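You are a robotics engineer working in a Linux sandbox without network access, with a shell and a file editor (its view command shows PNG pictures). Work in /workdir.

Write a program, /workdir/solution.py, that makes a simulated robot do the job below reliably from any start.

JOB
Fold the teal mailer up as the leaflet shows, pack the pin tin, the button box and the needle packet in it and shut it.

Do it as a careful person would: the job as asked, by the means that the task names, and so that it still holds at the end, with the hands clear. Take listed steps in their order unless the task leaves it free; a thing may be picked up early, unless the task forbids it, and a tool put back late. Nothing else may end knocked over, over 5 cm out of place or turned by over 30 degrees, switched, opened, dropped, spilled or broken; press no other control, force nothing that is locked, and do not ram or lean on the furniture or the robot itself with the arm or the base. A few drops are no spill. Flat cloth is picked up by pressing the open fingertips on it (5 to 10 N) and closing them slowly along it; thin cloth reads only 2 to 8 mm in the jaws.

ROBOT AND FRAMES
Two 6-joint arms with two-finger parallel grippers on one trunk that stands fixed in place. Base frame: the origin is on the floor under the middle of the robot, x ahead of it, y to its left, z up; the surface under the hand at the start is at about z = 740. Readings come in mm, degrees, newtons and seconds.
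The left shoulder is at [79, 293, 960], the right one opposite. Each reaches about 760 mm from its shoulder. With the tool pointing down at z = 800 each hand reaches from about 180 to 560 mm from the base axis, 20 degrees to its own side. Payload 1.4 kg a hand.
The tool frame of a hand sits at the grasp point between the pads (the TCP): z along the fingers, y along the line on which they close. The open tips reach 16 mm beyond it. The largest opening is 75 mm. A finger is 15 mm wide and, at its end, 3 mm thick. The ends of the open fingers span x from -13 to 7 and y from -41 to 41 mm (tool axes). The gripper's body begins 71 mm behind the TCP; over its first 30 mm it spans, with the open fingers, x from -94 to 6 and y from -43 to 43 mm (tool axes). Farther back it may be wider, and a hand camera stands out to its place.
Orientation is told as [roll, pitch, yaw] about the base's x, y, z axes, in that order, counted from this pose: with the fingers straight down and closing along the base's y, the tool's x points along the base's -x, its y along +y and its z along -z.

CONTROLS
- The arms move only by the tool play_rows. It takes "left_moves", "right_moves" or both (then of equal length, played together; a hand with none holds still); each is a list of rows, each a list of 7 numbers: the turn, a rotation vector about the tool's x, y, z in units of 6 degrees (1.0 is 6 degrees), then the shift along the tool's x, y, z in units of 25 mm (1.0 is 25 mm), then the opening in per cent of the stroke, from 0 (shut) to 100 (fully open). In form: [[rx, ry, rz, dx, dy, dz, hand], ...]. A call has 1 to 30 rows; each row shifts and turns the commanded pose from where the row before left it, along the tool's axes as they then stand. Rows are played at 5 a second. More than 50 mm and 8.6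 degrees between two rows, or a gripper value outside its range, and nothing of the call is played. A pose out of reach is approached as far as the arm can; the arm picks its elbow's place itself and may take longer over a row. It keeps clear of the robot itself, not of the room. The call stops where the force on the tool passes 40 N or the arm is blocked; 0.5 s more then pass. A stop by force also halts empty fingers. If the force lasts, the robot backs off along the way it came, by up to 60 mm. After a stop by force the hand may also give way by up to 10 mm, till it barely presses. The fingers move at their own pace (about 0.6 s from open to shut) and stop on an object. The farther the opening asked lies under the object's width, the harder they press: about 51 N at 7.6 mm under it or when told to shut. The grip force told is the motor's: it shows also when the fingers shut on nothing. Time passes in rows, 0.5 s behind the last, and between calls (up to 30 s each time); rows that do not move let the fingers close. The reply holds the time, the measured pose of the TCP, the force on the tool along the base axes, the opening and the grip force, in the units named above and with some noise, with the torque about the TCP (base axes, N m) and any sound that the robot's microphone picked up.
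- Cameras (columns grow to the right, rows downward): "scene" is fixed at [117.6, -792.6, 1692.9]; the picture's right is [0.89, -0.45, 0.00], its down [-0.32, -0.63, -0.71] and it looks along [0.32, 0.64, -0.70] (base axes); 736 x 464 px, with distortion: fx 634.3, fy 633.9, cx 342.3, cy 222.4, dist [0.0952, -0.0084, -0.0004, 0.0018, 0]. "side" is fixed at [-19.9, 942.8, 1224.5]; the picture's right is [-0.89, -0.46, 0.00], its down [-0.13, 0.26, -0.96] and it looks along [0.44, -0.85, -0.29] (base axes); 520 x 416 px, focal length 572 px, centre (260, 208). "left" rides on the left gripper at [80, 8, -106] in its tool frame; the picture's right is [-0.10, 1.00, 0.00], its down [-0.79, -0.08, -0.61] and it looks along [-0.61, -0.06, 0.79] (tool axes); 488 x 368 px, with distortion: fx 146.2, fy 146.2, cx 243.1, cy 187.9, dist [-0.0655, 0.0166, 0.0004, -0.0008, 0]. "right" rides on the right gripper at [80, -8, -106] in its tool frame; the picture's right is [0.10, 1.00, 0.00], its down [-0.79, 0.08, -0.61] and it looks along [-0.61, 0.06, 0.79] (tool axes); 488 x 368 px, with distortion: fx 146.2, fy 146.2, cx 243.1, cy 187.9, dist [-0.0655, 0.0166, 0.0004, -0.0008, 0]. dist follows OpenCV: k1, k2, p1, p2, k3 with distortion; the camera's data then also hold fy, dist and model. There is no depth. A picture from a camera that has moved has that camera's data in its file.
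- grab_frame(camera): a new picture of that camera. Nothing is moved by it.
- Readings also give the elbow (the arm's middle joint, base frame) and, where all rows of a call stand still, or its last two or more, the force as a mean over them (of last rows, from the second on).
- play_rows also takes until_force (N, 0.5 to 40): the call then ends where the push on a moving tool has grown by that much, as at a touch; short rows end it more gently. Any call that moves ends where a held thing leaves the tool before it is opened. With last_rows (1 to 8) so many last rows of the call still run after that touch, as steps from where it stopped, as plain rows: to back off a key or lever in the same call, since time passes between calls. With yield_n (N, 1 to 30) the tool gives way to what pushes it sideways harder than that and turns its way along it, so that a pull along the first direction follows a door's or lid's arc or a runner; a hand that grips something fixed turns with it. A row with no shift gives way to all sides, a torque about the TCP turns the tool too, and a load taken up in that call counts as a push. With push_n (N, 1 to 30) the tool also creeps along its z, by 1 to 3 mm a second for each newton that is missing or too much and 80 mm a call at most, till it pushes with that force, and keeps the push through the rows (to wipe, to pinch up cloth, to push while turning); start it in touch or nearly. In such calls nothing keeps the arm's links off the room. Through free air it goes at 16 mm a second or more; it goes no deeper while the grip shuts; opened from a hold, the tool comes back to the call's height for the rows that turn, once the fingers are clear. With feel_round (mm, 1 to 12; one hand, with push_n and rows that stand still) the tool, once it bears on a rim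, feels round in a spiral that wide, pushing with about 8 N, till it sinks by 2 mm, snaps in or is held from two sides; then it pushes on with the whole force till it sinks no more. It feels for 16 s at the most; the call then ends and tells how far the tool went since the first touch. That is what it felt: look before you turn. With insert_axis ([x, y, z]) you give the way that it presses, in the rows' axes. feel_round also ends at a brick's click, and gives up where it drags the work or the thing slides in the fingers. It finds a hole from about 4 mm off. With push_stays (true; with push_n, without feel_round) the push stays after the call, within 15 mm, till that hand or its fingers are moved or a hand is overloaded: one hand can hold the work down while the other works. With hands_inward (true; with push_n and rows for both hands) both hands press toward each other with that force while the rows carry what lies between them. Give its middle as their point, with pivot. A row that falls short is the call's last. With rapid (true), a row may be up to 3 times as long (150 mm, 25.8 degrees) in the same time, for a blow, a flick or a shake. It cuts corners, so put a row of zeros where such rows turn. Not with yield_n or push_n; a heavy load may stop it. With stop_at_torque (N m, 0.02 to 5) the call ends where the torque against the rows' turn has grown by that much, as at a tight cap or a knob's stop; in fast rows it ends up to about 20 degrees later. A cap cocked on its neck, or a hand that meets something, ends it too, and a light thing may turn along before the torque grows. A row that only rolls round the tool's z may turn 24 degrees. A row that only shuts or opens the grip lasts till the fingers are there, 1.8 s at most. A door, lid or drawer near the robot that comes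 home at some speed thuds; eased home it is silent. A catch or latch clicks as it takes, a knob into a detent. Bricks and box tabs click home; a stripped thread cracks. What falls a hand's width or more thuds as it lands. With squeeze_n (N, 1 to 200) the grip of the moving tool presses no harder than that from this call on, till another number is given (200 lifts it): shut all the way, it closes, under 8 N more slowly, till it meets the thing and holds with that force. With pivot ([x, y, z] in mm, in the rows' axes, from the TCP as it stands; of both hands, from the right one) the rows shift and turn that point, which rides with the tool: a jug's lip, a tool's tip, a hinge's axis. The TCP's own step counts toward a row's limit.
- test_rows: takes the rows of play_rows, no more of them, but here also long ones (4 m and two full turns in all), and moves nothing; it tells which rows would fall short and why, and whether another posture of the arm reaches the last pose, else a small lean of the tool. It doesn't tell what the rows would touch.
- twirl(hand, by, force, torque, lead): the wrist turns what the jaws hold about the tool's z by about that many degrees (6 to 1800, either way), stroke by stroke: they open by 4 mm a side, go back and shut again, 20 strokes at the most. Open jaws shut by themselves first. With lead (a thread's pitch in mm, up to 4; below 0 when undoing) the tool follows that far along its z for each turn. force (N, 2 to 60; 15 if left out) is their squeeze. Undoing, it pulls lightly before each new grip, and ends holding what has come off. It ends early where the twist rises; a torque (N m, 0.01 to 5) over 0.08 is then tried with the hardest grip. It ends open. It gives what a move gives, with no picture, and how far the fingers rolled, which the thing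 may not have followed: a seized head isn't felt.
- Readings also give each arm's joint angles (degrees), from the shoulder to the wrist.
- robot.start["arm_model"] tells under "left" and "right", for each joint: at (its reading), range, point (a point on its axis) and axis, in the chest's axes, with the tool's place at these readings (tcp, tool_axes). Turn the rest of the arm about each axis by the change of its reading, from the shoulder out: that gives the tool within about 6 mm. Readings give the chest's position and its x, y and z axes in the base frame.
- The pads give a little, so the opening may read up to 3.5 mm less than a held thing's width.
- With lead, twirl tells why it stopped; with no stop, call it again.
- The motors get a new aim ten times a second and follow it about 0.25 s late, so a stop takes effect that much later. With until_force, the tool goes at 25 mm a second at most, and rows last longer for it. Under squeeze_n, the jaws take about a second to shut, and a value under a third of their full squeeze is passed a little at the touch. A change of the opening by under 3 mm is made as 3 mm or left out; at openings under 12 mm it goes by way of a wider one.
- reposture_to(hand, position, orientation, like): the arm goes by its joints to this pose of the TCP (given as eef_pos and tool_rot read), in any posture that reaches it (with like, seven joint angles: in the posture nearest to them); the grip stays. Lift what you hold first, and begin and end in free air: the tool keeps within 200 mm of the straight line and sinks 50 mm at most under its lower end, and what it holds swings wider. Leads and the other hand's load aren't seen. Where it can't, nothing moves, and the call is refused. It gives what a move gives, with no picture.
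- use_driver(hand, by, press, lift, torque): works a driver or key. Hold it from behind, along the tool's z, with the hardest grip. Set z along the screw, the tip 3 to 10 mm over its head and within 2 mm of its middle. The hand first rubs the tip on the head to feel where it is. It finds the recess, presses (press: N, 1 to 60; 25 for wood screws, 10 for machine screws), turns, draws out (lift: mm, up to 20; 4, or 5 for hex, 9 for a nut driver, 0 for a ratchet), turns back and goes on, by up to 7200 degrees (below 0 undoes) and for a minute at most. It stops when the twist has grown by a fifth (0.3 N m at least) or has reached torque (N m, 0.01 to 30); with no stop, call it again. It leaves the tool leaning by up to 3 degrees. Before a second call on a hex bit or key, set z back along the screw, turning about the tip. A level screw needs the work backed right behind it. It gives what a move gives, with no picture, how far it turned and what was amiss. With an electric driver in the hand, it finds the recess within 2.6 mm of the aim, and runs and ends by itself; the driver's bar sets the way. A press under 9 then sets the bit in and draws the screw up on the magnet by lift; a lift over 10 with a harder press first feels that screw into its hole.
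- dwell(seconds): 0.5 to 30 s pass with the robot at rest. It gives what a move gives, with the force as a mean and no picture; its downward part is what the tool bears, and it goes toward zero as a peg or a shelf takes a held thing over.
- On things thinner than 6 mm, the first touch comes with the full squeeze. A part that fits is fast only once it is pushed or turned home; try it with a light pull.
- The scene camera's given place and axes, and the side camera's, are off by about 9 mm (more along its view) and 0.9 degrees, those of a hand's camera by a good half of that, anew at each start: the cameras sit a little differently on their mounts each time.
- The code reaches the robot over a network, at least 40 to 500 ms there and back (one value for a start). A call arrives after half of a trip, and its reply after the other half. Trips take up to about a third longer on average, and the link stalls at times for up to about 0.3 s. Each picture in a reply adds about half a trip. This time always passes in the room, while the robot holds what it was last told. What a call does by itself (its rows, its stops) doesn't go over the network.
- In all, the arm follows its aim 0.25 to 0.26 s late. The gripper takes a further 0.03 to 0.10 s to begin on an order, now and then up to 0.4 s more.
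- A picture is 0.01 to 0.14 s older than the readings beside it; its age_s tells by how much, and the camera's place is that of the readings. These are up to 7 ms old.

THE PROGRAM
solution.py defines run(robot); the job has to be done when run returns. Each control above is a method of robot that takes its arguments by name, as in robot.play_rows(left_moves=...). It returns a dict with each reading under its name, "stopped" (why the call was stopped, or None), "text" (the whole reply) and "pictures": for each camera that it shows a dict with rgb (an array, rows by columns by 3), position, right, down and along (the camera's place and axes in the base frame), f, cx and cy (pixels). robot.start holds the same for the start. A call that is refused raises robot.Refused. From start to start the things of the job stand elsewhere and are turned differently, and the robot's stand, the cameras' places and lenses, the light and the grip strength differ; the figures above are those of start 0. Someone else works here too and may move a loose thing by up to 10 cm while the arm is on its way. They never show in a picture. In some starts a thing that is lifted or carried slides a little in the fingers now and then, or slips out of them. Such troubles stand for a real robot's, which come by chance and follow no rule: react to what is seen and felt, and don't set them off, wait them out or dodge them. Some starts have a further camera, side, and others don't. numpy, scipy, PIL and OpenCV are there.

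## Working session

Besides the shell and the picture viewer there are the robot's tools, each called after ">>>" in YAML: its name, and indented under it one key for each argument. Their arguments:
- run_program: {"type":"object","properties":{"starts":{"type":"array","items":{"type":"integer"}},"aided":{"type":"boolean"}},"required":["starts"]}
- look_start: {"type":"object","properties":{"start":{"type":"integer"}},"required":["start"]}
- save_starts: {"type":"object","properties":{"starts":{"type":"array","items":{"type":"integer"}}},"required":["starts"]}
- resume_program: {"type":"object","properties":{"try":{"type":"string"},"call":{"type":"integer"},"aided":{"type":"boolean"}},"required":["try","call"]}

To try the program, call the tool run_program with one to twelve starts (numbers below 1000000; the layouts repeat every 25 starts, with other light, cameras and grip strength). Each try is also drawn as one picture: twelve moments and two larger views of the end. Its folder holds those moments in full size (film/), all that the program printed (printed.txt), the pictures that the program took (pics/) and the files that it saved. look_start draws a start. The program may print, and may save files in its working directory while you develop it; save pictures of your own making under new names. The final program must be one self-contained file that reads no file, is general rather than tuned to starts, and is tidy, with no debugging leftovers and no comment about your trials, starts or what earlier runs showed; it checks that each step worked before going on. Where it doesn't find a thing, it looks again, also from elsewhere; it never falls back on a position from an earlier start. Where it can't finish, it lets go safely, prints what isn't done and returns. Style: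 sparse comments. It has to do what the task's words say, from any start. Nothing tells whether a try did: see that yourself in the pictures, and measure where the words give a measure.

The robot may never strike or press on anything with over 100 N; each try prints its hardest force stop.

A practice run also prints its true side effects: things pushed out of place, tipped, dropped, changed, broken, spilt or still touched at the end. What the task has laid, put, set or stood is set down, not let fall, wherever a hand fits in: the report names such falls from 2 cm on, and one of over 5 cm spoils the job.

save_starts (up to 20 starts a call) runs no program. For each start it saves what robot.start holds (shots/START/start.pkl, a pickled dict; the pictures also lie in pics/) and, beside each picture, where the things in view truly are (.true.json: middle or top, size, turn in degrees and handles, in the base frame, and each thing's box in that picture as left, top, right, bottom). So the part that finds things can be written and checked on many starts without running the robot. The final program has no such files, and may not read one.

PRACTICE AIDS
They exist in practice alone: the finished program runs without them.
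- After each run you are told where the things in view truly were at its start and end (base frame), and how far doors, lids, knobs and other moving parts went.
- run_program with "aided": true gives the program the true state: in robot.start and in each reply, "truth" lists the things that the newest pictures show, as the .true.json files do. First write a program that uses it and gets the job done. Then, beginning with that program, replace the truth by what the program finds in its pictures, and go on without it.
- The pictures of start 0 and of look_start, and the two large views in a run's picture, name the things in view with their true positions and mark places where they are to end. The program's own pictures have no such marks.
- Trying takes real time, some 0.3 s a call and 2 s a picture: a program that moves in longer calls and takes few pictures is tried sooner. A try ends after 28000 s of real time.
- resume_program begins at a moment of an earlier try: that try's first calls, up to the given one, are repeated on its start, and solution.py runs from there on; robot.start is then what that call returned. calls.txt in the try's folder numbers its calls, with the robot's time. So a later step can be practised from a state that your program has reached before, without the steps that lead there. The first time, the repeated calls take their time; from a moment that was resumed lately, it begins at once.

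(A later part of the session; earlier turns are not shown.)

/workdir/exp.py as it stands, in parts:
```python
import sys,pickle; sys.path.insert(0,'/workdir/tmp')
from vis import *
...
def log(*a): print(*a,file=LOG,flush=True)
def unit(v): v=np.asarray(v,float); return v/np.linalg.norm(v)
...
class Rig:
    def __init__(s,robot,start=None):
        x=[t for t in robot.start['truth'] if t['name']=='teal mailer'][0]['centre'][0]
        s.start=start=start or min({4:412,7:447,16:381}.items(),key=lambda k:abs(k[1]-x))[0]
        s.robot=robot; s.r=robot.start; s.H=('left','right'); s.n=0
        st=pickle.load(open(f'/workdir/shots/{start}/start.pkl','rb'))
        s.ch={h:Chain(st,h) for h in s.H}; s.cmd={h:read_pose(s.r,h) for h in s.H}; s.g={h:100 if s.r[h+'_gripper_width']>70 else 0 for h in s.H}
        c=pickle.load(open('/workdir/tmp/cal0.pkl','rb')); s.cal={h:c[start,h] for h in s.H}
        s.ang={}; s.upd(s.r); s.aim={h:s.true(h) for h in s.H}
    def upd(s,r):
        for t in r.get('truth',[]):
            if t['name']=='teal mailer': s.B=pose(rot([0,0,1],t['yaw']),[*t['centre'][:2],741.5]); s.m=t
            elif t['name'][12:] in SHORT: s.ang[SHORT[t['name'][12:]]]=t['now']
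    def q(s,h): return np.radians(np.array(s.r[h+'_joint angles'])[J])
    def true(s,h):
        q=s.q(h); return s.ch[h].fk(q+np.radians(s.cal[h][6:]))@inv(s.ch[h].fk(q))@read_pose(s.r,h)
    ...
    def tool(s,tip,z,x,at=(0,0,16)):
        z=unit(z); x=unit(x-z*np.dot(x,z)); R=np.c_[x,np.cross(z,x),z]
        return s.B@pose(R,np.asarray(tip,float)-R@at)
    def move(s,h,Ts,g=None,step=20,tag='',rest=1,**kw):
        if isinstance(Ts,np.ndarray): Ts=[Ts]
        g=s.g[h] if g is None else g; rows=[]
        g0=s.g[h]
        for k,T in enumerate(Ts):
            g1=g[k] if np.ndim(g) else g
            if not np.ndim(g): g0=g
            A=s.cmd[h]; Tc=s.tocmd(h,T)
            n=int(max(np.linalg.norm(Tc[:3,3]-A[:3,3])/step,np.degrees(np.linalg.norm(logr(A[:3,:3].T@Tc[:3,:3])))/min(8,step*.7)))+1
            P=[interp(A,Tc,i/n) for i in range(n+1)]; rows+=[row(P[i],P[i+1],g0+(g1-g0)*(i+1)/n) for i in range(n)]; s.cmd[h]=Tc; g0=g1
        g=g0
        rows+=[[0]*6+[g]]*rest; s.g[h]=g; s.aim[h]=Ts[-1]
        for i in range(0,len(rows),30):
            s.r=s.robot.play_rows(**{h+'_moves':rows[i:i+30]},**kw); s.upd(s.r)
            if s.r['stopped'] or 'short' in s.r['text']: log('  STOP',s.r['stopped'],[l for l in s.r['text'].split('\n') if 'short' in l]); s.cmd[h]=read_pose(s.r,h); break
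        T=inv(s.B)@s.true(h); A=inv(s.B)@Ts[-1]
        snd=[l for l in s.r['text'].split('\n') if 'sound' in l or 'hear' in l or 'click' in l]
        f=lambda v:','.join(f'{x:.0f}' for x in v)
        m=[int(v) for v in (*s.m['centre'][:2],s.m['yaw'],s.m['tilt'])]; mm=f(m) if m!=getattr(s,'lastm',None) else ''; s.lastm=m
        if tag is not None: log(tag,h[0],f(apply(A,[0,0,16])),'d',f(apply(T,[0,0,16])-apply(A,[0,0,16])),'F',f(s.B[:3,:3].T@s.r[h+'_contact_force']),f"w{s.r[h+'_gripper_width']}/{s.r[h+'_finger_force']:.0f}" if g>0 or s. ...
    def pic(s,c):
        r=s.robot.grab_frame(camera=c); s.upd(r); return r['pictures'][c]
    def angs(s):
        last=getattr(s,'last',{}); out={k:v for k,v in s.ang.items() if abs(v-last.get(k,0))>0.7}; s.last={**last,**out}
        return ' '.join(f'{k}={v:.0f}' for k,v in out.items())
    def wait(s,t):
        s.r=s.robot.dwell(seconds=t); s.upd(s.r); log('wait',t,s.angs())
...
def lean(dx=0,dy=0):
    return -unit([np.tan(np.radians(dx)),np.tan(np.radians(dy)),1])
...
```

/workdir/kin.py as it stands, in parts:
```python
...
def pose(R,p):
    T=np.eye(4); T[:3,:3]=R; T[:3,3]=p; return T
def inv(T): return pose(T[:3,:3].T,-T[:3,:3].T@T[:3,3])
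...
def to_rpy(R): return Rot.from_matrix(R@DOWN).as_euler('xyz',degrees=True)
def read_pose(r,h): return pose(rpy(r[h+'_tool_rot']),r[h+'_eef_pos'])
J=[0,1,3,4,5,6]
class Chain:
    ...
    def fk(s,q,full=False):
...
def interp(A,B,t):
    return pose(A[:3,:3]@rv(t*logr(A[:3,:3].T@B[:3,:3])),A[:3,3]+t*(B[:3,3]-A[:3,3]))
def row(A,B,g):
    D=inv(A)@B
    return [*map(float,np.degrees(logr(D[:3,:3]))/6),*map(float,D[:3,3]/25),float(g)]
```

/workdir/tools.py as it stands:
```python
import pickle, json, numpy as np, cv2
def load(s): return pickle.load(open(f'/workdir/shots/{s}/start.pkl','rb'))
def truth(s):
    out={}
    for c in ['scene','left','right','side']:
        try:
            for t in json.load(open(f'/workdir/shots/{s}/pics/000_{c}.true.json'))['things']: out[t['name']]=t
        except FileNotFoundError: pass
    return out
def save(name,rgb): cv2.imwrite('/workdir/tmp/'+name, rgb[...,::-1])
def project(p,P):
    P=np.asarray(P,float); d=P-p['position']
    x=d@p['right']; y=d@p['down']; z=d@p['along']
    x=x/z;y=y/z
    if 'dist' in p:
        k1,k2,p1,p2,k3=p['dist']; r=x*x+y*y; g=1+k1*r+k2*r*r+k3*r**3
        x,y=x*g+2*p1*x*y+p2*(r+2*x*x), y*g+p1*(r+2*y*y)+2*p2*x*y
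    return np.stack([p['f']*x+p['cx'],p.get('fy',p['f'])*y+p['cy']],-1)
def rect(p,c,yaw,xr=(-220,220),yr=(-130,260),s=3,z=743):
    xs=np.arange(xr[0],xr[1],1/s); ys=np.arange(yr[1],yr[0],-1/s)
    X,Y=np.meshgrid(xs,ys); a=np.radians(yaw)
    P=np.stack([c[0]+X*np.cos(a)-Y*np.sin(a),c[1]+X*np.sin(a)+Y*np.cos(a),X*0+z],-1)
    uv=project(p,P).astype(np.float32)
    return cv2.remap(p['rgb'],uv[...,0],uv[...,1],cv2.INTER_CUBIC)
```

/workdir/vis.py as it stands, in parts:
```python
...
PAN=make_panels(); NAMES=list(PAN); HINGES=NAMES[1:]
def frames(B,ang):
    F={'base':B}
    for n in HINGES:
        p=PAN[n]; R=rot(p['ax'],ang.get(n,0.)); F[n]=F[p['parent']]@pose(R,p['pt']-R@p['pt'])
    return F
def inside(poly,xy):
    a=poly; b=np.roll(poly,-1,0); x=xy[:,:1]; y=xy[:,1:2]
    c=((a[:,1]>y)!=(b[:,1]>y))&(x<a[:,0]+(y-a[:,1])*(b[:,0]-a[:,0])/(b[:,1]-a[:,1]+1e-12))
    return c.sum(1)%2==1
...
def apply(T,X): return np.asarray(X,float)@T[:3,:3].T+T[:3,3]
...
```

>>> resume_program:
  try: "runs/014_start16"
  call: 26
  aided: true

```text
start 16: the program ran to its end; ended at 283 s after 50 calls; force stops 0; side effects: none; picture: runs/017_start16/film.png
truly, at the start (base frame, mm): teal mailer middle [381.0, -85.0, 741.0], turned -96.0 degrees; pin tin middle [453.0, 193.0, 748.0], turned 127.0 degrees; teal mailer inside top [385.0, -85.0, 743.0], turned -96.0 degrees; button box middle [558.0, 167.0, 748.0], turned -42.0 degrees; needle packet middle [563.0, 77.0, 748.0], turned 71.0 degrees; teal mailer front wall middle [308.0, -77.0, 741.0], turned to -0.0 degrees (shut 90.0, open 0.0); teal mailer left front ear middle [319.0, 17.0, 741.0], turned to -0.0 degrees (shut 90.0, open 0.0); teal mailer right front ear middle [299.0, -172.0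, 741.0], turned to -0.0 degrees (shut 90.0, open 0.0); teal mailer left outer wall middle [392.0, 21.0, 741.0], turned to -0.0 degrees (shut 90.0, open 0.0); teal mailer right outer wall middle [370.0, -190.0, 741.0], turned to -0.0 degrees (shut 90.0, open 0.0); teal mailer back wall middle [455.0, -92.0, 741.0], turned to -0.0 degrees (shut 90.0, open 0.0); teal mailer left wall top middle [395.0, 52.0, 741.0], turned to -0.0 degrees (shut 90.0, open 0.0); teal mailer right wall top middle [367.0, -221.0, 741.0], turned to -0.0 degrees (shut 90.0, open 0.0); teal mailer left back ear middle [463.0, 2.0, 741.0], turned to 0.0 degrees (shut 90.0, open 0.0); teal mailer right back ear middle [444.0, -186.0, 741.0], turned to 0.0 degrees (shut 90.0, open 0.0); teal mailer left inner wall middle [398.0, 81.0, 741.0], turned to -0.0 degrees (shut 90.0, open 0.0)
truly, at the end (base frame, mm): teal mailer middle [456.0, -96.0, 742.0], turned -93.0 degrees; pin tin middle [453.0, 193.0, 748.0], turned 127.0 degrees; teal mailer inside top [460.0, -96.0, 743.0], turned -93.0 degrees; button box middle [558.0, 167.0, 748.0], turned -42.0 degrees; needle packet middle [563.0, 77.0, 748.0], turned 71.0 degrees; teal mailer front wall middle [384.0, -91.0, 750.0], turned to 19.3 degrees (shut 90.0, open 0.0); teal mailer right front ear middle [379.0, -186.0, 750.0], turned to 0.0 degrees (shut 90.0, open 0.0); teal mailer right outer wall middle [449.0, -202.0, 742.0], turned to 0.0 degrees (shut 90.0, open 0.0); teal mailer left front ear middle [390.0, 3.0, 750.0], turned to 0.0 degrees (shut 90.0, open 0.0); teal mailer right wall top middle [447.0, -232.0, 742.0], turned to -0.0 degrees (shut 90.0, open 0.0); teal mailer back wall middle [530.0, -100.0, 742.0], turned to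 -0.2 degrees (shut 90.0, open 0.0); teal mailer left outer wall middle [462.0, 10.0, 742.0], turned to 0.0 degrees (shut 90.0, open 0.0); teal mailer right inner wall middle [446.0, -262.0, 742.0], turned to -0.0 degrees (shut 90.0, open 0.0); teal mailer right back ear middle [522.0, -195.0, 742.0], turned to 0.2 degrees (shut 90.0, open 0.0); teal mailer left inner wall middle [466.0, 71.0, 742.0], turned to -0.0 degrees (shut 90.0, open 0.0); teal mailer left wall top middle [464.0, 41.0, 742.0], turned to -0.0 degrees (shut 90.0, open 0.0)
truly, parts that move: teal mailer front wall turns from 90 (shut) to 0 (open) degrees: -0 at the start, -0 to 53.5 on the way, 19.3 at the end; teal mailer left front ear turns from 90 (shut) to 0 (open) degrees: -0 at the start, -0 to -0 on the way, 0 at the end; teal mailer right front ear turns from 90 (shut) to 0 (open) degrees: -0 at the start, -0 to -0 on the way, 0 at the end; teal mailer left outer wall turns from 90 (shut) to 0 (open) degrees: -0 at the start, -0 to 0.2 on the way, 0 at the end; teal mailer right outer wall turns from 90 (shut) to 0 (open) degrees: -0 at the start, -0 to 0.7 on the way, 0 at the end; teal mailer back wall turns from 90 (shut) to 0 (open) degrees: -0 at the start, -0.2 to 1.9 on the way, -0.2 at the end; teal mailer left wall top turns from 90 (shut) to 0 (open) degrees: -0 at the start, -0 to -0 on the way, -0 at the end; teal mailer right wall top turns from 90 (shut) to 0 (open) degrees: -0 at the start, -0 to -0 on the way, -0 at the end
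```

```bash
cd /workdir; for d in $(ls -d runs/* | tail -1); do echo $d; cat $d/log.txt; done
```

```text
runs/017_start16
  IK right 6.744060040448928 [ 30.2  53.6  70.2  88.   68.  -59. ]
  STOP None ["right hand out of reach, approached as far as the arm can: row 10 (row 10: the arm would meet the robot's body; short by 9.0 mm and 8.0 degrees)"]
  IK left 20.85831004768226 [ 42.9  85.5   2.   88.   65.7 -50.3]
  STOP None ['left hand out of reach, approached as far as the arm can: row 2 (row 2: joint 4 at its end (1 is at the shoulder); short by 15.0 mm and 2.0 degrees)']
  IK left 21.432405609983434 [ 42.9  79.9  24.9  74.6  65.7 -50.4]
  STOP None ['left hand out of reach, approached as far as the arm can: row 1 (row 1: joint 4 at its end (1 is at the shoulder); short by 10.0 mm and 1.0 degrees)']
  IK left 20.16595009693154 [ 42.9  82.2  24.9  72.2  65.7 -50.4]
  STOP None ['left hand out of reach, approached as far as the arm can: row 4 (row 4: joint 4 at its end (1 is at the shoulder); short by 6.0 mm and 0.0 degrees)']
 l 0,35,-14 d -27,-10,60 F -1,-0,1   front=18 
  STOP None ["right hand out of reach, approached as far as the arm can: row 2 (row 2: the arm would meet the robot's body; short by 11.0 mm and 5.0 degrees)"]
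  STOP None ["right hand out of reach, approached as far as the arm can: row 4 (row 4: the arm would meet the robot's body; short by 5.0 mm and 1.0 degrees)"]
 r 30,-81,17 d -0,-14,5 F 1,0,-0 w29.6/0   
 r 29,-85,42 d 1,2,2 F -0,-0,-1 w29.6/0   399,-89,-95,4
 r 29,-88,30 d 2,2,6 F 1,-1,2 w2.0/60  front=37 back=2 411,-91,-95,2
  IK left 38.26116976764214 [ 41.1  74.7  24.9  77.   65.7 -51.1]
  STOP None ['left hand out of reach, approached as far as the arm can: row 1 (row 1: joint 4 at its end (1 is at the shoulder); short by 17.0 mm and 1.0 degrees)']
60 r 28,-83,35 d 2,6,5 F 0,-0,-0 w2.0/60  front=54 back=0 427,-94,-95,0
wait 1 front=23
wait 10 
  STOP None ['right hand out of reach, approached as far as the arm can: row 5 (row 5: the arm would meet the other arm; short by 5.0 mm and 5.0 degrees)']
75 r 30,-57,39 d -0,-5,1 F 1,-2,1    
  STOP None ['right hand out of reach, approached as far as the arm can: row 1 (row 1: the arm would meet the other arm; short by 7.0 mm and 5.0 degrees)']
wait 1 
wait 10 
  STOP None ['right hand out of reach, approached as far as the arm can: row 5 (row 5: the arm would meet the other arm; short by 4.0 mm and 4.0 degrees)']
90 r 30,-47,40 d 1,-16,-3 F 1,-2,0    
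  STOP None ['right hand out of reach, approached as far as the arm can: row 1 (row 1: the arm would meet the other arm; short by 1.0 mm and 5.0 degrees)']
wait 1 front=21
wait 10 
  STOP None ['right hand out of reach, approached as far as the arm can: row 5 (row 5: the arm would meet the other arm; short by 4.0 mm and 4.0 degrees)']
105 r 30,-36,39 d 1,-27,-2 F 1,-1,-0    
  STOP None ['right hand out of reach, approached as far as the arm can: row 1 (row 1: the arm would meet the other arm; short by 3.0 mm and 6.0 degrees)']
wait 1 
wait 10 
  IK right 24.06950452115977 [ 25.8  72.6  37.2  88.   78.2 -63.5]
  IK right 124.61870884236532 [ 24.9  76.6  29.1  88.   76.5 -65.3]
  STOP None ['right hand out of reach, approached as far as the arm can: row 5 (row 5: the arm would meet the other arm; short by 4.0 mm and 4.0 degrees)']
120 r 30,-26,35 d -1,-37,1 F 1,-1,1    
  IK right 117.96874981845845 [ 25.8  80.8  16.5  88.   76.1 -64.5]
  STOP None ['right hand out of reach, approached as far as the arm can: row 1 (row 1: the arm would meet the other arm; short by 4.0 mm and 5.0 degrees)']
wait 1 front=19
wait 10 
  IK right 21.031448557404108 [ 25.9  72.1  38.3  88.   78.2 -63.4]
  IK right 129.44503640357948 [ 24.9  77.   27.8  88.   76.5 -65.3]
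  IK right 146.9727096975622 [ 24.1  78.8  24.9  85.4  74.8 -67.2]
  IK right 157.0244737468148 [ 23.4  79.5  24.9  82.9  73.4 -69.1]
  STOP None ['right hand out of reach, approached as far as the arm can: row 5 (row 5: the arm would meet the other arm; short by 5.0 mm and 4.0 degrees)']
130 r 30,-21,31 d 1,-42,7 F -1,1,-1    
  IK right 129.97833429701964 [ 24.1  88.8   2.   88.   73.  -68.5]
  STOP None ['right hand out of reach, approached as far as the arm can: row 1 (row 1: the arm would meet the other arm; short by 3.0 mm and 5.0 degrees)']
wait 1 
wait 10 
wait 30 
wait 30 
wait 30 
19.3
```

```bash
cd /workdir; python3 -c "
from tools import *; from kin import *
np.set_printoptions(precision=2,suppress=True,linewidth=200)
for s in (0,16):
  st=load(s)
  for h in ('left','right'):
    c=Chain(st,h); T,ax,pt,_=c.fk(np.radians([0,0,90,90,90,0]),True)
    print(h,np.degrees(c.lim).tolist()); print(np.c_[pt,ax]); print(T[:3])
    if s: break
print(st['chest position'],st['arm_model'].keys(),st['arm_model']['left'].keys())
"; python3 -c "
from tools import *
print([ (load(s)['chest position'], round(load(s)['left_eef_pos'][2])) for s in range(0,25,3)])"
```

```text
left [[-148.0, 173.0], [-88.0, 118.00000000000001], [2.0, 175.0], [-88.0, 88.0], [2.0, 178.0], [-118.00000000000001, 118.00000000000001]]
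[[  60.    300.    919.1     0.      0.     -1.  ]
 [  80.02  300.01  960.      0.      1.      0.  ]
 [  79.98  299.92 1223.98    0.      1.     -0.  ]
 [ 325.02  299.92 1284.03    0.      1.      0.  ]
 [ 364.52  299.96 1209.96    1.     -0.      0.  ]
 [ 324.99  300.02 1174.72   -0.     -0.      1.  ]]
[[  -1.      0.     -0.    281.03]
 [   0.      1.      0.    300.01]
 [   0.      0.     -1.   1043.68]]
right [[-148.0, 173.0], [-88.0, 118.00000000000001], [2.0, 175.0], [-88.0, 88.0], [2.0, 178.0], [-118.00000000000001, 118.00000000000001]]
[[  60.   -300.    919.1     0.      0.      1.  ]
 [  80.03 -299.97  960.      0.      1.      0.  ]
 [  80.04 -299.96 1223.97    0.      1.      0.  ]
 [ 325.   -299.98 1283.97    0.      1.     -0.  ]
 [ 364.52 -300.05 1209.92   -1.      0.      0.  ]
 [ 324.98 -299.97 1174.67   -0.     -0.     -1.  ]]
[[  -1.      0.     -0.    281.05]
 [   0.      1.     -0.   -300.02]
 [   0.     -0.     -1.   1043.65]]
left [[-148.0, 173.0], [-88.0, 118.00000000000001], [2.0, 175.0], [-88.0, 88.0], [2.0, 178.0], [-118.00000000000001, 118.00000000000001]]
[[  60.    300.    919.1     0.      0.     -1.  ]
 [  80.05  299.97  960.      0.      1.      0.  ]
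 [  79.99  299.98 1223.96    0.      1.     -0.  ]
 [ 325.01  299.94 1284.02    0.      1.      0.  ]
 [ 364.45  300.   1209.94    1.     -0.     -0.  ]
 [ 325.    300.02 1174.71    0.     -0.      1.  ]]
[[  -1.      0.     -0.    280.99]
 [   0.      1.      0.    299.97]
 [   0.      0.     -1.   1043.68]]
[-0.0, 0.1, 959.8] dict_keys(['left', 'right']) dict_keys(['at', 'range', 'point', 'axis', 'slides', 'tcp', 'tool_axes'])
[([0.1, 0.1, 960.0], 953), ([0.1, 0.0, 960.1], 978), ([0.1, -0.0, 959.9], 995), ([0.1, -0.0, 960.0], 950), ([0.1, -0.1, 960.0], 1023), ([0.1, -0.0, 960.0], 953), ([-0.0, -0.2, 960.0], 975), ([0.0, -0.1, 959.9], 1009), ([-0.2, 0.0, 960.0], 952)]
```

```bash
cd /workdir; cat > geo.py <<'E'
from vis import *
from scipy.spatial.distance import cdist
LIM=np.array([[-148,173],[-88,118],[2,175],[-88,88],[2,178],[-118,118.]])
SG={'left':1,'right':-1}
def aik(h,T):
    s=SG[h]; x,z=T[:3,0]*[1,s,1],T[:3,2]*[1,s,1]
    W=T[:3,3]*[1,s,1]-44*x-166.3*z-[60,300,960]
    a=np.arctan2(W[1],W[0]); er=np.array([np.cos(a),np.sin(a),0]); n=np.array([-er[1],er[0],0])
    p=np.arctan2(-z[2],z@er); u=er*np.cos(p)-np.array([0,0,np.sin(p)])
    P=W-74*u-20*er; r,hh=P@er,P[2]; d=np.hypot(r,hh); L1,L2=264,252.24
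    over=max(0,d-(L1+L2-.01)); d-=over
    q2=np.pi/2-np.arctan2(hh,r)-np.arccos(np.clip((L1*L1+d*d-L2*L2)/(2*L1*d),-1,1))
    q3=np.pi-np.arccos(np.clip((L1*L1+L2*L2-d*d)/(2*L1*L2),-1,1))+np.arctan2(60,245)
    q4=p-q2-q3+np.pi/2; q5=np.pi/2+np.arcsin(z@n)
    x0=np.cross(n,u); y0=np.cross(z,x0); q6=-np.arctan2(x@y0,x@x0)
    q=np.degrees([-a,q2,q3,q4,q5,q6])
    m=np.minimum(q-LIM[:,0],LIM[:,1]-q); m[2]=min(m[2],q[2]-24)-over
    E=np.array([60,300,960])+20*er
    pts=np.array([E,E+L1*(er*np.sin(q2)+[0,0,np.cos(q2)]),E+P,W+[60,300,960],W+[60,300,960]-45*x0])*[1,s,1]
    return q,m,pts
def finger_pts(w):
    out=[]
    for hgt,x0,t in ((0,-8,3),(6,-11,3),(12,-17,3.5),(21,-26,5),(28,-33,7),(34,-40,9),(42,-52,12),(50,-68,16),(59,-88,21),(66,-92,23),(76,-92,23)):
        for x in np.linspace(x0,7,2+int((7-x0)/7)):
            for s in(-1,1):
                for y in (0,t): out.append([x,s*(w/2+y),16-hgt,0])
    return out
def hand(w):
    o=finger_pts(w)
    o+=[[x,y,z,0] for x in np.linspace(-94,6,11) for y in np.linspace(-43,43,9) for z in(-71,-85) if abs(y)>40 or x<-90 or x>5]
    o+=[[-44,0,z,30] for z in range(-100,-170,-12)]
    o+=[[x,0,-106,6] for x in range(-10,80,10)]+[[80,0,-108,18]]
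    return np.array(o,float)
def arm(h,T,w):
    q,m,P=aik(h,T); H=hand(w); S=[np.c_[apply(T,H[:,:3]),H[:,3]]]
    for i,r in ((0,38),(1,35),(2,33),(3,30)):
        S.append(np.c_[np.linspace(P[i],P[i+1],10),np.full(10,r)])
    return np.vstack(S)
def gap(A,B):
    d=cdist(A[:,:3],B[:,:3])-A[:,3:]-B[:,3]; i,j=np.unravel_index(d.argmin(),d.shape); return d[i,j],i,j
def part(i):
    n=len(finger_pts(0)); N=len(hand(0))
    return 'finger' if i<n else 'rail' if i<N-16 else 'motor' if i<N-10 else 'cam' if i<N else ['upper','fore','wrist','j5'][(i-N)//10]
def panel_gap(S,F):
    out={}
    for n in NAMES:
        X=apply(inv(F[n]),S[:,:3]); a=PAN[n]['poly']; b=np.roll(a,-1,0)-a
        v=X[:,None,:2]-a; t=np.clip((v*b).sum(-1)/(b*b).sum(-1),0,1); e=np.linalg.norm(v-t[...,None]*b,axis=-1).min(1)
        e=np.where(inside(a,X[:,:2]),0,e); d=np.hypot(e,np.maximum(np.abs(X[:,2])-1.5,0))-S[:,3]
        out[n]=(d.min(),int(d.argmin()))
    return out
if __name__=='__main__':
    from tools import load
    for h in SG:
        c=Chain(load(0),h); q=np.array([20,50,80,40,60,-70.]); print(aik(h,c.fk(np.radians(q)))[0])
E
python3 geo.py; cat > solution.py <<'E'
import sys; sys.path.insert(0,'/workdir')
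from exp import *
from geo import *
def run(robot):
    rng=np.random.default_rng(0); r=robot.start; out=[]
    cur={h:read_pose(r,h) for h in SG}
    def rnd(h,c,sp):
        while True:
            z=lean(*rng.uniform(-45,45,2)); a=rng.uniform(0,6.28); x=np.array([np.cos(a),np.sin(a),0]); x=unit(x-z*(x@z))
            T=pose(np.c_[x,np.cross(z,x),z],c+rng.uniform(-1,1,3)*sp)
            if aik(h,T)[1].min()>3: return T
    for k in range(260):
        if k%60==0:
            w=(75,0)[k//60%2]; robot.play_rows(left_moves=[[0]*6+[w/.75]]*4,right_moves=[[0]*6+[w/.75]]*4)
        while True:
            if k<170: tg={h:rnd(h,np.array([350,SG[h]*30,790]),[50,50,40]) for h in SG}
            else: h=('left','right')[k%2]; tg={**cur,h:rnd(h,np.array([200,SG[h]*130,780]),[70,200,30])}
            P={h:[interp(cur[h],tg[h],t) for t in np.linspace(0,1,31)] for h in SG}
            if all(aik(h,T)[1].min()>2 for h in SG for T in P[h]): break
        try: t=robot.test_rows(**{h+'_moves':[row(a,b,w/.75) for a,b in zip(P[h],P[h][1:])] for h in SG})['text']
        except robot.Refused as e: t='REF'+str(e)
        out.append((P,w,t))
    pickle.dump(out,open('probe.pkl','wb'))
E
```

```text
[ 20.00486028  50.00772855  79.99342173  39.99952211  60.00551146
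 -69.99858753]
[ 20.00665672  50.00331078  79.9828339   40.01435578  60.00338369
 -69.98456327]
```

>>> run_program:
  starts: [16]
  aided: true

```text
start 16: the program ran to its end; ended at 74 s after 265 calls; force stops 0; side effects: none; picture: runs/018_start16/film.png
truly, at the start (base frame, mm): teal mailer middle [381.0, -85.0, 741.0], turned -96.0 degrees; pin tin middle [453.0, 193.0, 748.0], turned 127.0 degrees; teal mailer inside top [385.0, -85.0, 743.0], turned -96.0 degrees; button box middle [558.0, 167.0, 748.0], turned -42.0 degrees; needle packet middle [563.0, 77.0, 748.0], turned 71.0 degrees; teal mailer front wall middle [308.0, -77.0, 741.0], turned to -0.0 degrees (shut 90.0, open 0.0); teal mailer left front ear middle [319.0, 17.0, 741.0], turned to -0.0 degrees (shut 90.0, open 0.0); teal mailer right front ear middle [299.0, -172.0, 741.0], turned to -0.0 degrees (shut 90.0, open 0.0); teal mailer left outer wall middle [392.0, 21.0, 741.0], turned to -0.0 degrees (shut 90.0, open 0.0); teal mailer right outer wall middle [370.0, -190.0, 741.0], turned to -0.0 degrees (shut 90.0, open 0.0); teal mailer back wall middle [455.0, -92.0, 741.0], turned to -0.0 degrees (shut 90.0, open 0.0); teal mailer left wall top middle [395.0, 52.0, 741.0], turned to -0.0 degrees (shut 90.0, open 0.0); teal mailer right wall top middle [367.0, -221.0, 741.0], turned to -0.0 degrees (shut 90.0, open 0.0); teal mailer left back ear middle [463.0, 2.0, 741.0], turned to 0.0 degrees (shut 90.0, open 0.0); teal mailer right back ear middle [444.0, -186.0, 741.0], turned to 0.0 degrees (shut 90.0, open 0.0); teal mailer left inner wall middle [398.0, 81.0, 741.0], turned to -0.0 degrees (shut 90.0, open 0.0)
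truly, at the end (base frame, mm): teal mailer middle [381.0, -85.0, 741.0], turned -96.0 degrees; pin tin middle [453.0, 193.0, 748.0], turned 127.0 degrees; teal mailer inside top [385.0, -85.0, 743.0], turned -96.0 degrees; button box middle [558.0, 167.0, 748.0], turned -42.0 degrees; needle packet middle [563.0, 77.0, 748.0], turned 71.0 degrees; teal mailer front wall middle [308.0, -77.0, 741.0], turned to -0.0 degrees (shut 90.0, open 0.0); teal mailer left front ear middle [319.0, 17.0, 741.0], turned to -0.0 degrees (shut 90.0, open 0.0); teal mailer right front ear middle [299.0, -172.0, 741.0], turned to -0.0 degrees (shut 90.0, open 0.0); teal mailer left outer wall middle [392.0, 21.0, 741.0], turned to -0.0 degrees (shut 90.0, open 0.0); teal mailer right outer wall middle [370.0, -190.0, 741.0], turned to -0.0 degrees (shut 90.0, open 0.0); teal mailer back wall middle [455.0, -92.0, 741.0], turned to -0.0 degrees (shut 90.0, open 0.0); teal mailer left wall top middle [395.0, 52.0, 741.0], turned to -0.0 degrees (shut 90.0, open 0.0); teal mailer right wall top middle [367.0, -221.0, 741.0], turned to -0.0 degrees (shut 90.0, open 0.0); teal mailer left back ear middle [463.0, 2.0, 741.0], turned to 0.0 degrees (shut 90.0, open 0.0); teal mailer right back ear middle [444.0, -186.0, 741.0], turned to 0.0 degrees (shut 90.0, open 0.0); teal mailer left inner wall middle [398.0, 81.0, 741.0], turned to -0.0 degrees (shut 90.0, open 0.0)
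truly, parts that move: teal mailer front wall turns from 90 (shut) to 0 (open) degrees: -0 at the start, -0 to -0 on the way, -0 at the end; teal mailer left front ear turns from 90 (shut) to 0 (open) degrees: -0 at the start, -0 to -0 on the way, -0 at the end; teal mailer right front ear turns from 90 (shut) to 0 (open) degrees: -0 at the start, -0 to -0 on the way, -0 at the end; teal mailer left outer wall turns from 90 (shut) to 0 (open) degrees: -0 at the start, -0 to -0 on the way, -0 at the end; teal mailer right outer wall turns from 90 (shut) to 0 (open) degrees: -0 at the start, -0 to -0 on the way, -0 at the end; teal mailer back wall turns from 90 (shut) to 0 (open) degrees: -0 at the start, -0 to -0 on the way, -0 at the end; teal mailer left wall top turns from 90 (shut) to 0 (open) degrees: -0 at the start, -0 to -0 on the way, -0 at the end; teal mailer right wall top turns from 90 (shut) to 0 (open) degrees: -0 at the start, -0 to -0 on the way, -0 at the end
```

```bash
cd /workdir; python3 -c "
import pickle,glob
o=pickle.load(open(sorted(glob.glob('runs/*/probe.pkl'))[-1],'rb'))
for k in (0,1,2,171,172): print(k,o[k][2][:420],'\n')"
```

```text
0 left hand would fall short: row 27, 28 (row 27: the arm would meet the other arm; short by 12.0 mm and 4.0 degrees; no clear posture reaches the last pose from here; it does with the tool turned by [3.0, -13.0, -6.0] degrees about the base axes)
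right hand would fall short: row 27 (row 27: the arm would meet the other arm; short by 6.0 mm and 3.0 degrees; another posture of the arm reaches the last pose) 

1 left hand would fall short: row 18, 19 (row 18: the arm would meet the other arm; short by 11.0 mm and 3.0 degrees; no clear posture reaches the last pose from here; it does with the tool turned by [15.0, -24.0, -10.0] degrees about the base axes)
right hand would fall short: row 18 (row 18: the arm would meet the other arm; short by 5.0 mm and 2.0 degrees; another posture of the arm reaches the last pose) 

2 left hand would fall short: row 27, 28 (row 27: the arm would meet the other arm; short by 11.0 mm and 1.0 degrees; another posture of the arm reaches the last pose)
right hand would fall short: row 27 (row 27: the arm would meet the other arm; short by 5.0 mm and 3.0 degrees; another posture of the arm reaches the last pose) 

171 right hand would fall short: row 20, 21, 22, 23, 24, 25, 26, 27, 28, 29, 30 (row 20: the arm would meet the robot's body; short by 9.0 mm and 5.0 degrees; no clear posture reaches the last pose from here) 

172 every row is in reach 
```

```bash
cd /workdir; cat > tmp/pr.py <<'E'
import sys; sys.path.insert(0,'/workdir')
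from geo import *
import pickle,glob,re,collections
np.set_printoptions(precision=0,suppress=True,linewidth=200)
o=pickle.load(open(sorted(glob.glob('runs/*/probe.pkl'))[-1],'rb'))
ok=collections.defaultdict(list); bad=collections.defaultdict(list); body=[]; okb=[]
for P,w,t in o:
    m=[(int(a),b,h) for h,a,b in re.findall(r'(left|right) hand would.*?\(row (\d+): (.*?);',t)]
    k,why,h=min(m) if m else (31,'','')
    if 'other arm' in why:
        d,i,j=gap(arm('left',P['left'][k],w),arm('right',P['right'][k],w)); bad[tuple(sorted((part(i),part(j))))].append(d)
    S={a:arm(a,P[a][k-1],w) for a in SG}
    d,i,j=gap(S['left'],S['right'])
    if d<45: ok[tuple(sorted((part(i),part(j))))].append(d)
    if 'body' in why: body.append(arm(h,P[h][k],w))
    okb+=list(S.values())
for k in set(ok)|set(bad): print(k,'ok',np.sort(ok[k])[:5],'bad',np.sort(bad[k])[-6:],len(bad[k]))
def bd(S,x,y,z0,z1):
    q=np.c_[S[:,0]-x,np.abs(S[:,1])-y,np.maximum(S[:,2]-z1,z0-S[:,2])]; return (np.linalg.norm(np.maximum(q,0),axis=1)+np.minimum(q.max(1),0)-S[:,3])[:-40].tolist()+(np.linalg.norm(np.maximum(q,0),axis=1)-S[:,3])[-28:].tolist()
res=[]
for x in range(80,200,10):
  for z1 in range(840,960,10):
    a=np.array([min(bd(S,x,500,0,z1)) for S in okb[340:]]); b=np.array([min(bd(S,x,500,0,z1)) for S in body])
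    res.append((np.maximum(-a,0).sum()+np.maximum(b,0).sum(),x,z1))
print(len(body),sorted(res)[:4])
E
python3 tmp/pr.py
```

```text
('rail', 'rail') ok [ 5.  6. 18.] bad [ 3. 13.] 2
('fore', 'j5') ok [40.] bad [14.] 1
('fore', 'rail') ok [23.] bad [2.] 1
('fore', 'wrist') ok [-64. -53.] bad [] 0
('cam', 'finger') ok [-7. 19.] bad [-1.] 1
('j5', 'motor') ok [] bad [11.] 1
('cam', 'cam') ok [-15. -15.  -7.  -7.  21.] bad [-9.] 1
('cam', 'j5') ok [-5. 14. 14. 16. 17.] bad [ 1.  2.  5.  5.  8. 23.] 10
('cam', 'rail') ok [-13. -13. -12.  -9.  -7.] bad [-7.] 1
('cam', 'wrist') ok [-12.  -5.] bad [-25. -20.] 2
('j5', 'j5') ok [-14. -10.  28.  30.  30.] bad [25. 26. 29. 34. 35. 38.] 13
('j5', 'rail') ok [ 4.  5. 12. 15. 19.] bad [12. 16. 18. 18. 19. 22.] 14
('finger', 'motor') ok [-28. -24. -10.  -8.  -8.] bad [-6. -4. -3. -2. -1.  6.] 7
('j5', 'wrist') ok [-22.  27.  32.] bad [16. 27.] 2
('motor', 'rail') ok [-28. -16.  -8.  -3.   1.] bad [-23. -15.  -2.] 3
('cam', 'motor') ok [-29. -18. -15.  -5.   9.] bad [-26. -13. -11.] 3
('fore', 'fore') ok [-16.] bad [] 0
('finger', 'finger') ok [1. 1. 1. 1. 1.] bad [2. 3. 3. 3. 3. 6.] 8
('finger', 'j5') ok [17. 17. 24. 24. 29.] bad [10. 14. 19. 21. 23. 26.] 10
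('cam', 'fore') ok [19. 29.] bad [] 0
('finger', 'rail') ok [1. 1. 2. 2. 2.] bad [ 3.  6. 11. 17. 18. 22.] 8
57 [(np.float64(285.45073071250914), 160, 850), (np.float64(330.90221482024043), 160, 860), (np.float64(382.1749513669905), 170, 850), (np.float64(390.68407515778404), 160, 840)]
```

```bash
cd /workdir; sed -i 's/W+\[60,300,960\]-45\*x0/W+[60,300,960]-50*x0/; s/(2,33),(3,30)/(2,36),(3,42)/' geo.py
cat > tmp/t.py <<'E'
import sys; sys.path.insert(0,'/workdir')
from geo import *
np.set_printoptions(precision=0,suppress=True,linewidth=200)
def cs(a): return np.cos(np.radians(a)),np.sin(np.radians(a))
for c0 in ((330,-100),(350,-180),(380,-100)):
  for yaw in (-96,-120):
    B=pose(rot([0,0,1],yaw),[*c0,741.5]); o=[]
    for a in (45,60,90,110,120,130,140,150):
        c,s=cs(a); z=np.array([0,c,-s]); x=np.array([1.,0,0]); R=np.c_[x,np.cross(z,x),z]
        T=B@pose(R,np.array([30,-46.5-40*c,40*s])-16*z); q,m,_=aik('right',T); S=arm('right',T,3)[:-40]
        o.append(f'{a}:{m.min():.0f}/{(S[:,0]-S[:,3]).min():.0f}')
    print(c0,yaw,*o)
E
python3 tmp/t.py
```

```text
(330, -100) -96 45:30/103 60:33/148 90:53/237 110:32/283 120:20/296 130:7/302 140:-7/307 150:-26/312
(330, -100) -120 45:44/116 60:55/146 90:51/217 110:40/265 120:32/285 130:22/291 140:10/295 150:-4/299
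(350, -180) -96 45:11/123 60:18/168 90:45/257 110:32/303 120:20/316 130:7/322 140:-7/327 150:-24/332
(350, -180) -120 45:38/136 60:38/166 90:50/237 110:38/285 120:28/305 130:17/311 140:4/315 150:-10/319
(380, -100) -96 45:31/153 60:38/198 90:49/287 110:25/333 120:11/346 130:-5/352 140:-31/357 150:-46/362
(380, -100) -120 45:43/166 60:57/196 90:46/267 110:32/315 120:22/335 130:11/341 140:-4/345 150:-26/349
```

```bash
cd /workdir; cat > solution.py <<'E'
import sys; sys.path.insert(0,'/workdir')
from exp import *
def run(robot):
    g=Rig(robot,16); g.pic('right')
    T=g.true('right'); T[2,3]+=40; g.move('right',T,100,tag=None,rest=3); g.cmd['right']=read_pose(g.r,'right')
    def G(a,r,t=None,off=0,x=0,dy=0):
        c,s=cs(a); t=a if t is None else t; ct,st=cs(t)
        return g.tool([x,dy-46.5-r*c+off*st,r*s+off*ct],[0,ct,-st],X)
    g.move('right',G(20,72,55,15),40,tag=None)
    g.move('right',G(8,62,52,15),40,tag=None)
    g.move('right',G(8,46,50,15),40,step=5)
    g.move('right',[G(a,42,50,15) for a in (15,25,35,45)],40,step=5)
    g.move('right',G(45,40,45,0),0,step=5,rest=3)
    a0=45
    for a in (80,95,110,125,135):
        dy=min(0,330-g.B[0,3])
        bs=np.arange(a0+5,a+1,5); g.move('right',[G(b,39,dy=dy*(i+1)/len(bs)) for i,b in enumerate(bs)],0,step=8,tag=a)
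        g.move('right',G(a,44,a,-28),100,step=8,tag=None,rest=3)
        g.move('right',G(a-30,44,a-20,-22),100,step=8,tag=None,rest=3); g.wait(1); g.wait(10)
        a0=g.ang['front']
        if a==135 or a0<30: break
        a0=max(45,round(a0/5)*5)
        g.move('right',G(a0,40,a0,8),60,step=8,tag=None)
        g.move('right',G(a0,40),0,step=8,rest=3)
    g.wait(30); g.wait(30); g.wait(30); log(g.ang['front'])
E
```

```text
(no output)
```

>>> resume_program:
  try: "runs/014_start16"
  call: 26
  aided: true

```text
start 16: the program ran to its end; ended at 177 s after 15 calls; force stops 0; side effects: none; picture: runs/019_start16/film.png
truly, at the start (base frame, mm): teal mailer middle [381.0, -85.0, 741.0], turned -96.0 degrees; pin tin middle [453.0, 193.0, 748.0], turned 127.0 degrees; teal mailer inside top [385.0, -85.0, 743.0], turned -96.0 degrees; button box middle [558.0, 167.0, 748.0], turned -42.0 degrees; needle packet middle [563.0, 77.0, 748.0], turned 71.0 degrees; teal mailer front wall middle [308.0, -77.0, 741.0], turned to -0.0 degrees (shut 90.0, open 0.0); teal mailer left front ear middle [319.0, 17.0, 741.0], turned to -0.0 degrees (shut 90.0, open 0.0); teal mailer right front ear middle [299.0, -172.0, 741.0], turned to -0.0 degrees (shut 90.0, open 0.0); teal mailer left outer wall middle [392.0, 21.0, 741.0], turned to -0.0 degrees (shut 90.0, open 0.0); teal mailer right outer wall middle [370.0, -190.0, 741.0], turned to -0.0 degrees (shut 90.0, open 0.0); teal mailer back wall middle [455.0, -92.0, 741.0], turned to -0.0 degrees (shut 90.0, open 0.0); teal mailer left wall top middle [395.0, 52.0, 741.0], turned to -0.0 degrees (shut 90.0, open 0.0); teal mailer right wall top middle [367.0, -221.0, 741.0], turned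 to -0.0 degrees (shut 90.0, open 0.0); teal mailer left back ear middle [463.0, 2.0, 741.0], turned to 0.0 degrees (shut 90.0, open 0.0); teal mailer right back ear middle [444.0, -186.0, 741.0], turned to 0.0 degrees (shut 90.0, open 0.0); teal mailer left inner wall middle [398.0, 81.0, 741.0], turned to -0.0 degrees (shut 90.0, open 0.0)
truly, at the end (base frame, mm): teal mailer middle [409.0, -90.0, 742.0], turned -96.0 degrees; pin tin middle [453.0, 193.0, 748.0], turned 127.0 degrees; teal mailer inside top [413.0, -90.0, 743.0], turned -96.0 degrees; button box middle [558.0, 167.0, 748.0], turned -42.0 degrees; needle packet middle [563.0, 77.0, 748.0], turned 71.0 degrees; teal mailer front wall middle [337.0, -82.0, 750.0], turned to 18.1 degrees (shut 90.0, open 0.0); teal mailer right front ear middle [328.0, -176.0, 750.0], turned to 0.0 degrees (shut 90.0, open 0.0); teal mailer left front ear middle [349.0, 12.0, 750.0], turned to -0.0 degrees (shut 90.0, open 0.0); teal mailer right outer wall middle [398.0, -195.0, 742.0], turned to 0.1 degrees (shut 90.0, open 0.0); teal mailer left outer wall middle [421.0, 16.0, 742.0], turned to 0.1 degrees (shut 90.0, open 0.0); teal mailer right wall top middle [394.0, -226.0, 742.0], turned to -0.0 degrees (shut 90.0, open 0.0); teal mailer left wall top middle [424.0, 46.0, 742.0], turned to -0.0 degrees (shut 90.0, open 0.0); teal mailer back wall middle [483.0, -98.0, 742.0], turned to 0.3 degrees (shut 90.0, open 0.0); teal mailer right inner wall middle [391.0, -256.0, 742.0], turned to -0.0 degrees (shut 90.0, open 0.0); teal mailer right back ear middle [471.0, -192.0, 742.0], turned to 0.0 degrees (shut 90.0, open 0.0); teal mailer left inner wall middle [428.0, 76.0, 742.0], turned to -0.0 degrees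 (shut 90.0, open 0.0)
truly, parts that move: teal mailer front wall turns from 90 (shut) to 0 (open) degrees: -0 at the start, -0 to 18.2 on the way, 18.1 at the end; teal mailer left front ear turns from 90 (shut) to 0 (open) degrees: -0 at the start, -0 to -0 on the way, -0 at the end; teal mailer right front ear turns from 90 (shut) to 0 (open) degrees: -0 at the start, -0 to -0 on the way, 0 at the end; teal mailer left outer wall turns from 90 (shut) to 0 (open) degrees: -0 at the start, -0 to 0.2 on the way, 0.1 at the end; teal mailer right outer wall turns from 90 (shut) to 0 (open) degrees: -0 at the start, -0 to 0.7 on the way, 0.1 at the end; teal mailer back wall turns from 90 (shut) to 0 (open) degrees: -0 at the start, -0 to 0.6 on the way, 0.3 at the end; teal mailer left wall top turns from 90 (shut) to 0 (open) degrees: -0 at the start, -0 to -0 on the way, -0 at the end; teal mailer right wall top turns from 90 (shut) to 0 (open) degrees: -0 at the start, -0 to -0 on the way, -0 at the end
```

```bash
cd /workdir; for d in $(ls -d runs/* | tail -1); do echo $d; cut -c1-150 $d/log.txt; done
```

```text
runs/019_start16
 r 0,-81,16 d 0,-2,0 F -0,-0,2 w29.6/0  front=18 
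 r 1,-78,39 d 0,-1,0 F -0,0,-2 w29.6/0   395,-88,-96,4
 r -1,-89,28 d 0,-1,1 F -1,0,2    409,-90,-96,0
80 r 0,-132,38 d 1,-0,1 F 1,-1,0    
wait 1 
wait 10 
wait 30 
wait 30 
wait 30 
18.1
```

```bash
cd /workdir; cat > dry.py <<'E'
import sys,os,pickle,importlib.util
sys.path.insert(0,'/workdir')
from geo import *
from tools import load,truth
class Fake:
    class Refused(Exception): pass
    dry=True
    def __init__(s,n):
        s.start=load(n); s.tr=truth(n); s.start['truth']=list(s.tr.values()); s.T={h:read_pose(s.start,h) for h in SG}; s.w={h:75 for h in SG}; s.n=0
    def reply(s):
        r={'stopped':None,'text':'','truth':[],'pictures':s.start['pictures'],'t':0}
        for h,T in s.T.items():
            q=aik(h,T)[0]; r.update({h+'_eef_pos':T[:3,3],h+'_tool_rot':to_rpy(T[:3,:3]),h+'_joint angles':np.insert(q,2,0),h+'_gripper_width':s.w[h],h+'_finger_force':0,h+'_contact_force':np.zeros(3)})
        return r
    def play_rows(s,left_moves=None,right_moves=None,**kw):
        M={h:m for h,m in(('left',left_moves),('right',right_moves)) if m}; s.n+=1; bad={}
        def note(k,v,lim,x=''):
            if v<lim and v<bad.get(k,(1e9,))[0]: bad[k]=(v,x)
        for i in range(len(next(iter(M.values())))):
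            for h,m in M.items():
                r=np.array(m[i]); s.T[h]=s.T[h]@pose(rv(np.radians(r[:3]*6)),r[3:6]*25); s.w[h]=r[6]*.75
            S={h:arm(h,s.T[h],s.w[h]) for h in SG}
            d,a,b=gap(S['left'],S['right']); note('arms',d,12,part(a)+'/'+part(b))
            for h in M:
                m=aik(h,s.T[h])[1]; note(h+' ik',m.min(),5,f'j{m.argmin()+1}')
                A=np.r_[S[h][:-40],S[h][-28:]]; q=np.c_[A[:,0]-160,A[:,2]-865]
                note(h+' platform',(np.linalg.norm(np.maximum(q,0),axis=1)+np.minimum(q.max(1),0)-A[:,3]).min(),8)
                z=S[h][40:,2]-S[h][40:,3]-740; j=z.argmin()+40; note(h+' table',z.min(),5 if j>120 else -99,part(j))
                if hasattr(s,'F'):
                    for n,(d,j) in panel_gap(S[h][:-20],s.F()).items(): note(h[0]+'-'+n,d,3,part(j)+f'@{16-hand(0)[j,2]:.0f}' if part(j)=='finger' else part(j))
        s.bad=' '.join(f'[{k} {v:.0f} {x}]' for k,(v,x) in bad.items())
        return s.reply()
    def dwell(s,seconds): return s.reply()
    def grab_frame(s,camera): return s.reply()
if __name__=='__main__':
    os.chdir('/workdir/tmp')
    sp=importlib.util.spec_from_file_location('sol',sys.argv[2] if len(sys.argv)>2 else '/workdir/solution.py'); m=importlib.util.module_from_spec(sp); sp.loader.exec_module(m)
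    m.run(Fake(int(sys.argv[1])))
E
python3 - <<'E'
s=open('/workdir/exp.py').read()
s=s.replace("        s.ang={}; s.upd(s.r)","        s.dry=getattr(robot,'dry',False)\n        if s.dry: s.cal={h:np.zeros(12) for h in s.H}\n        s.ang={}; s.upd(s.r)")
s=s.replace("**kw); s.upd(s.r)\n","**kw); s.upd(s.r)\n            if s.dry and s.robot.bad: print('line',sys._getframe(1).f_lineno,tag,s.robot.bad)\n")
s=s.replace("    def angs(s):","""    def set(s,at=None,panels=False,**a):
        if not s.dry: return
        s.ang.update(a)
        if at: s.B=pose(rot([0,0,1],at[2]),[*at[:2],741.5])
        if panels: s.robot.F=lambda:frames(s.B,s.ang)
    def angs(s):""")
open('/workdir/exp.py','w').write(s)
s=open('/workdir/solution.py').read()
s=s.replace("    g.move('right',G(8,62","    H=lambda z:g.tool([-30,25,z],lean(-35,0),-Y)\n    g.move('left',H(60),0,tag=None); g.move('left',H(8),0,tag=None); g.move('left',H(-16),0,step=5)\n    g.move('right',G(8,62")
s=s.replace("x=0,dy=0","x=15,dy=0").replace("    a0=45\n","    g.move('left',H(60),0,tag=None); g.move('left',g.tool([-270,-30,150],D,-Y),0,tag=None); g.set(front=50)\n    a0=45\n")
s=s.replace("rest=3); g.cmd","rest=3); g.move('right',g.tool([30,-80,70],D,X),100,tag=None); g.cmd")
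s=s.replace("T=g.true('right'); T[2,3]+=40;","T=g.true('right'); T[2,3]+=40;")
open('/workdir/solution.py','w').write(s)
E
python3 dry.py 16
```

```text
line 5 None [right ik 5 j4]
line 12 None [right platform -0 ]
line 13  [right platform -1 ]
line 14  [right platform 4 ]
line 15  [right platform -2 ]
line 21 None [right ik 2 j4]
line 20 135 [right ik -3 j4]
line 21 None [right ik -18 j4]
line 22 None [right ik -6 j4]
```

```bash
cd /workdir; sed -i 's/G(20,72,55,15)/G(20,72,62,15)/; s/G(8,62,52,15)/G(8,62,58,15)/; s/G(8,46,50,15)/G(8,48,56,15)/; s/G(a,42,50,15) for a in (15,25,35,45)/G(a,44,56,15) for a in (15,25,35,45,52)/; s/G(45,40,45,0)/G(56,40,56,0)/; s/a0=45$/a0=55/; s/max(45,/max(55,/; s/125,135)/120,130)/; s/a==135/a==130/; s/G(a,44,a,-28)/G(a,44,a-8,-25)/' solution.py; python3 dry.py 16
```

```text
line 5 None [right ik 5 j4]
line 20 130 [right ik 5 j4]
line 21 None [right ik 5 j4]
```

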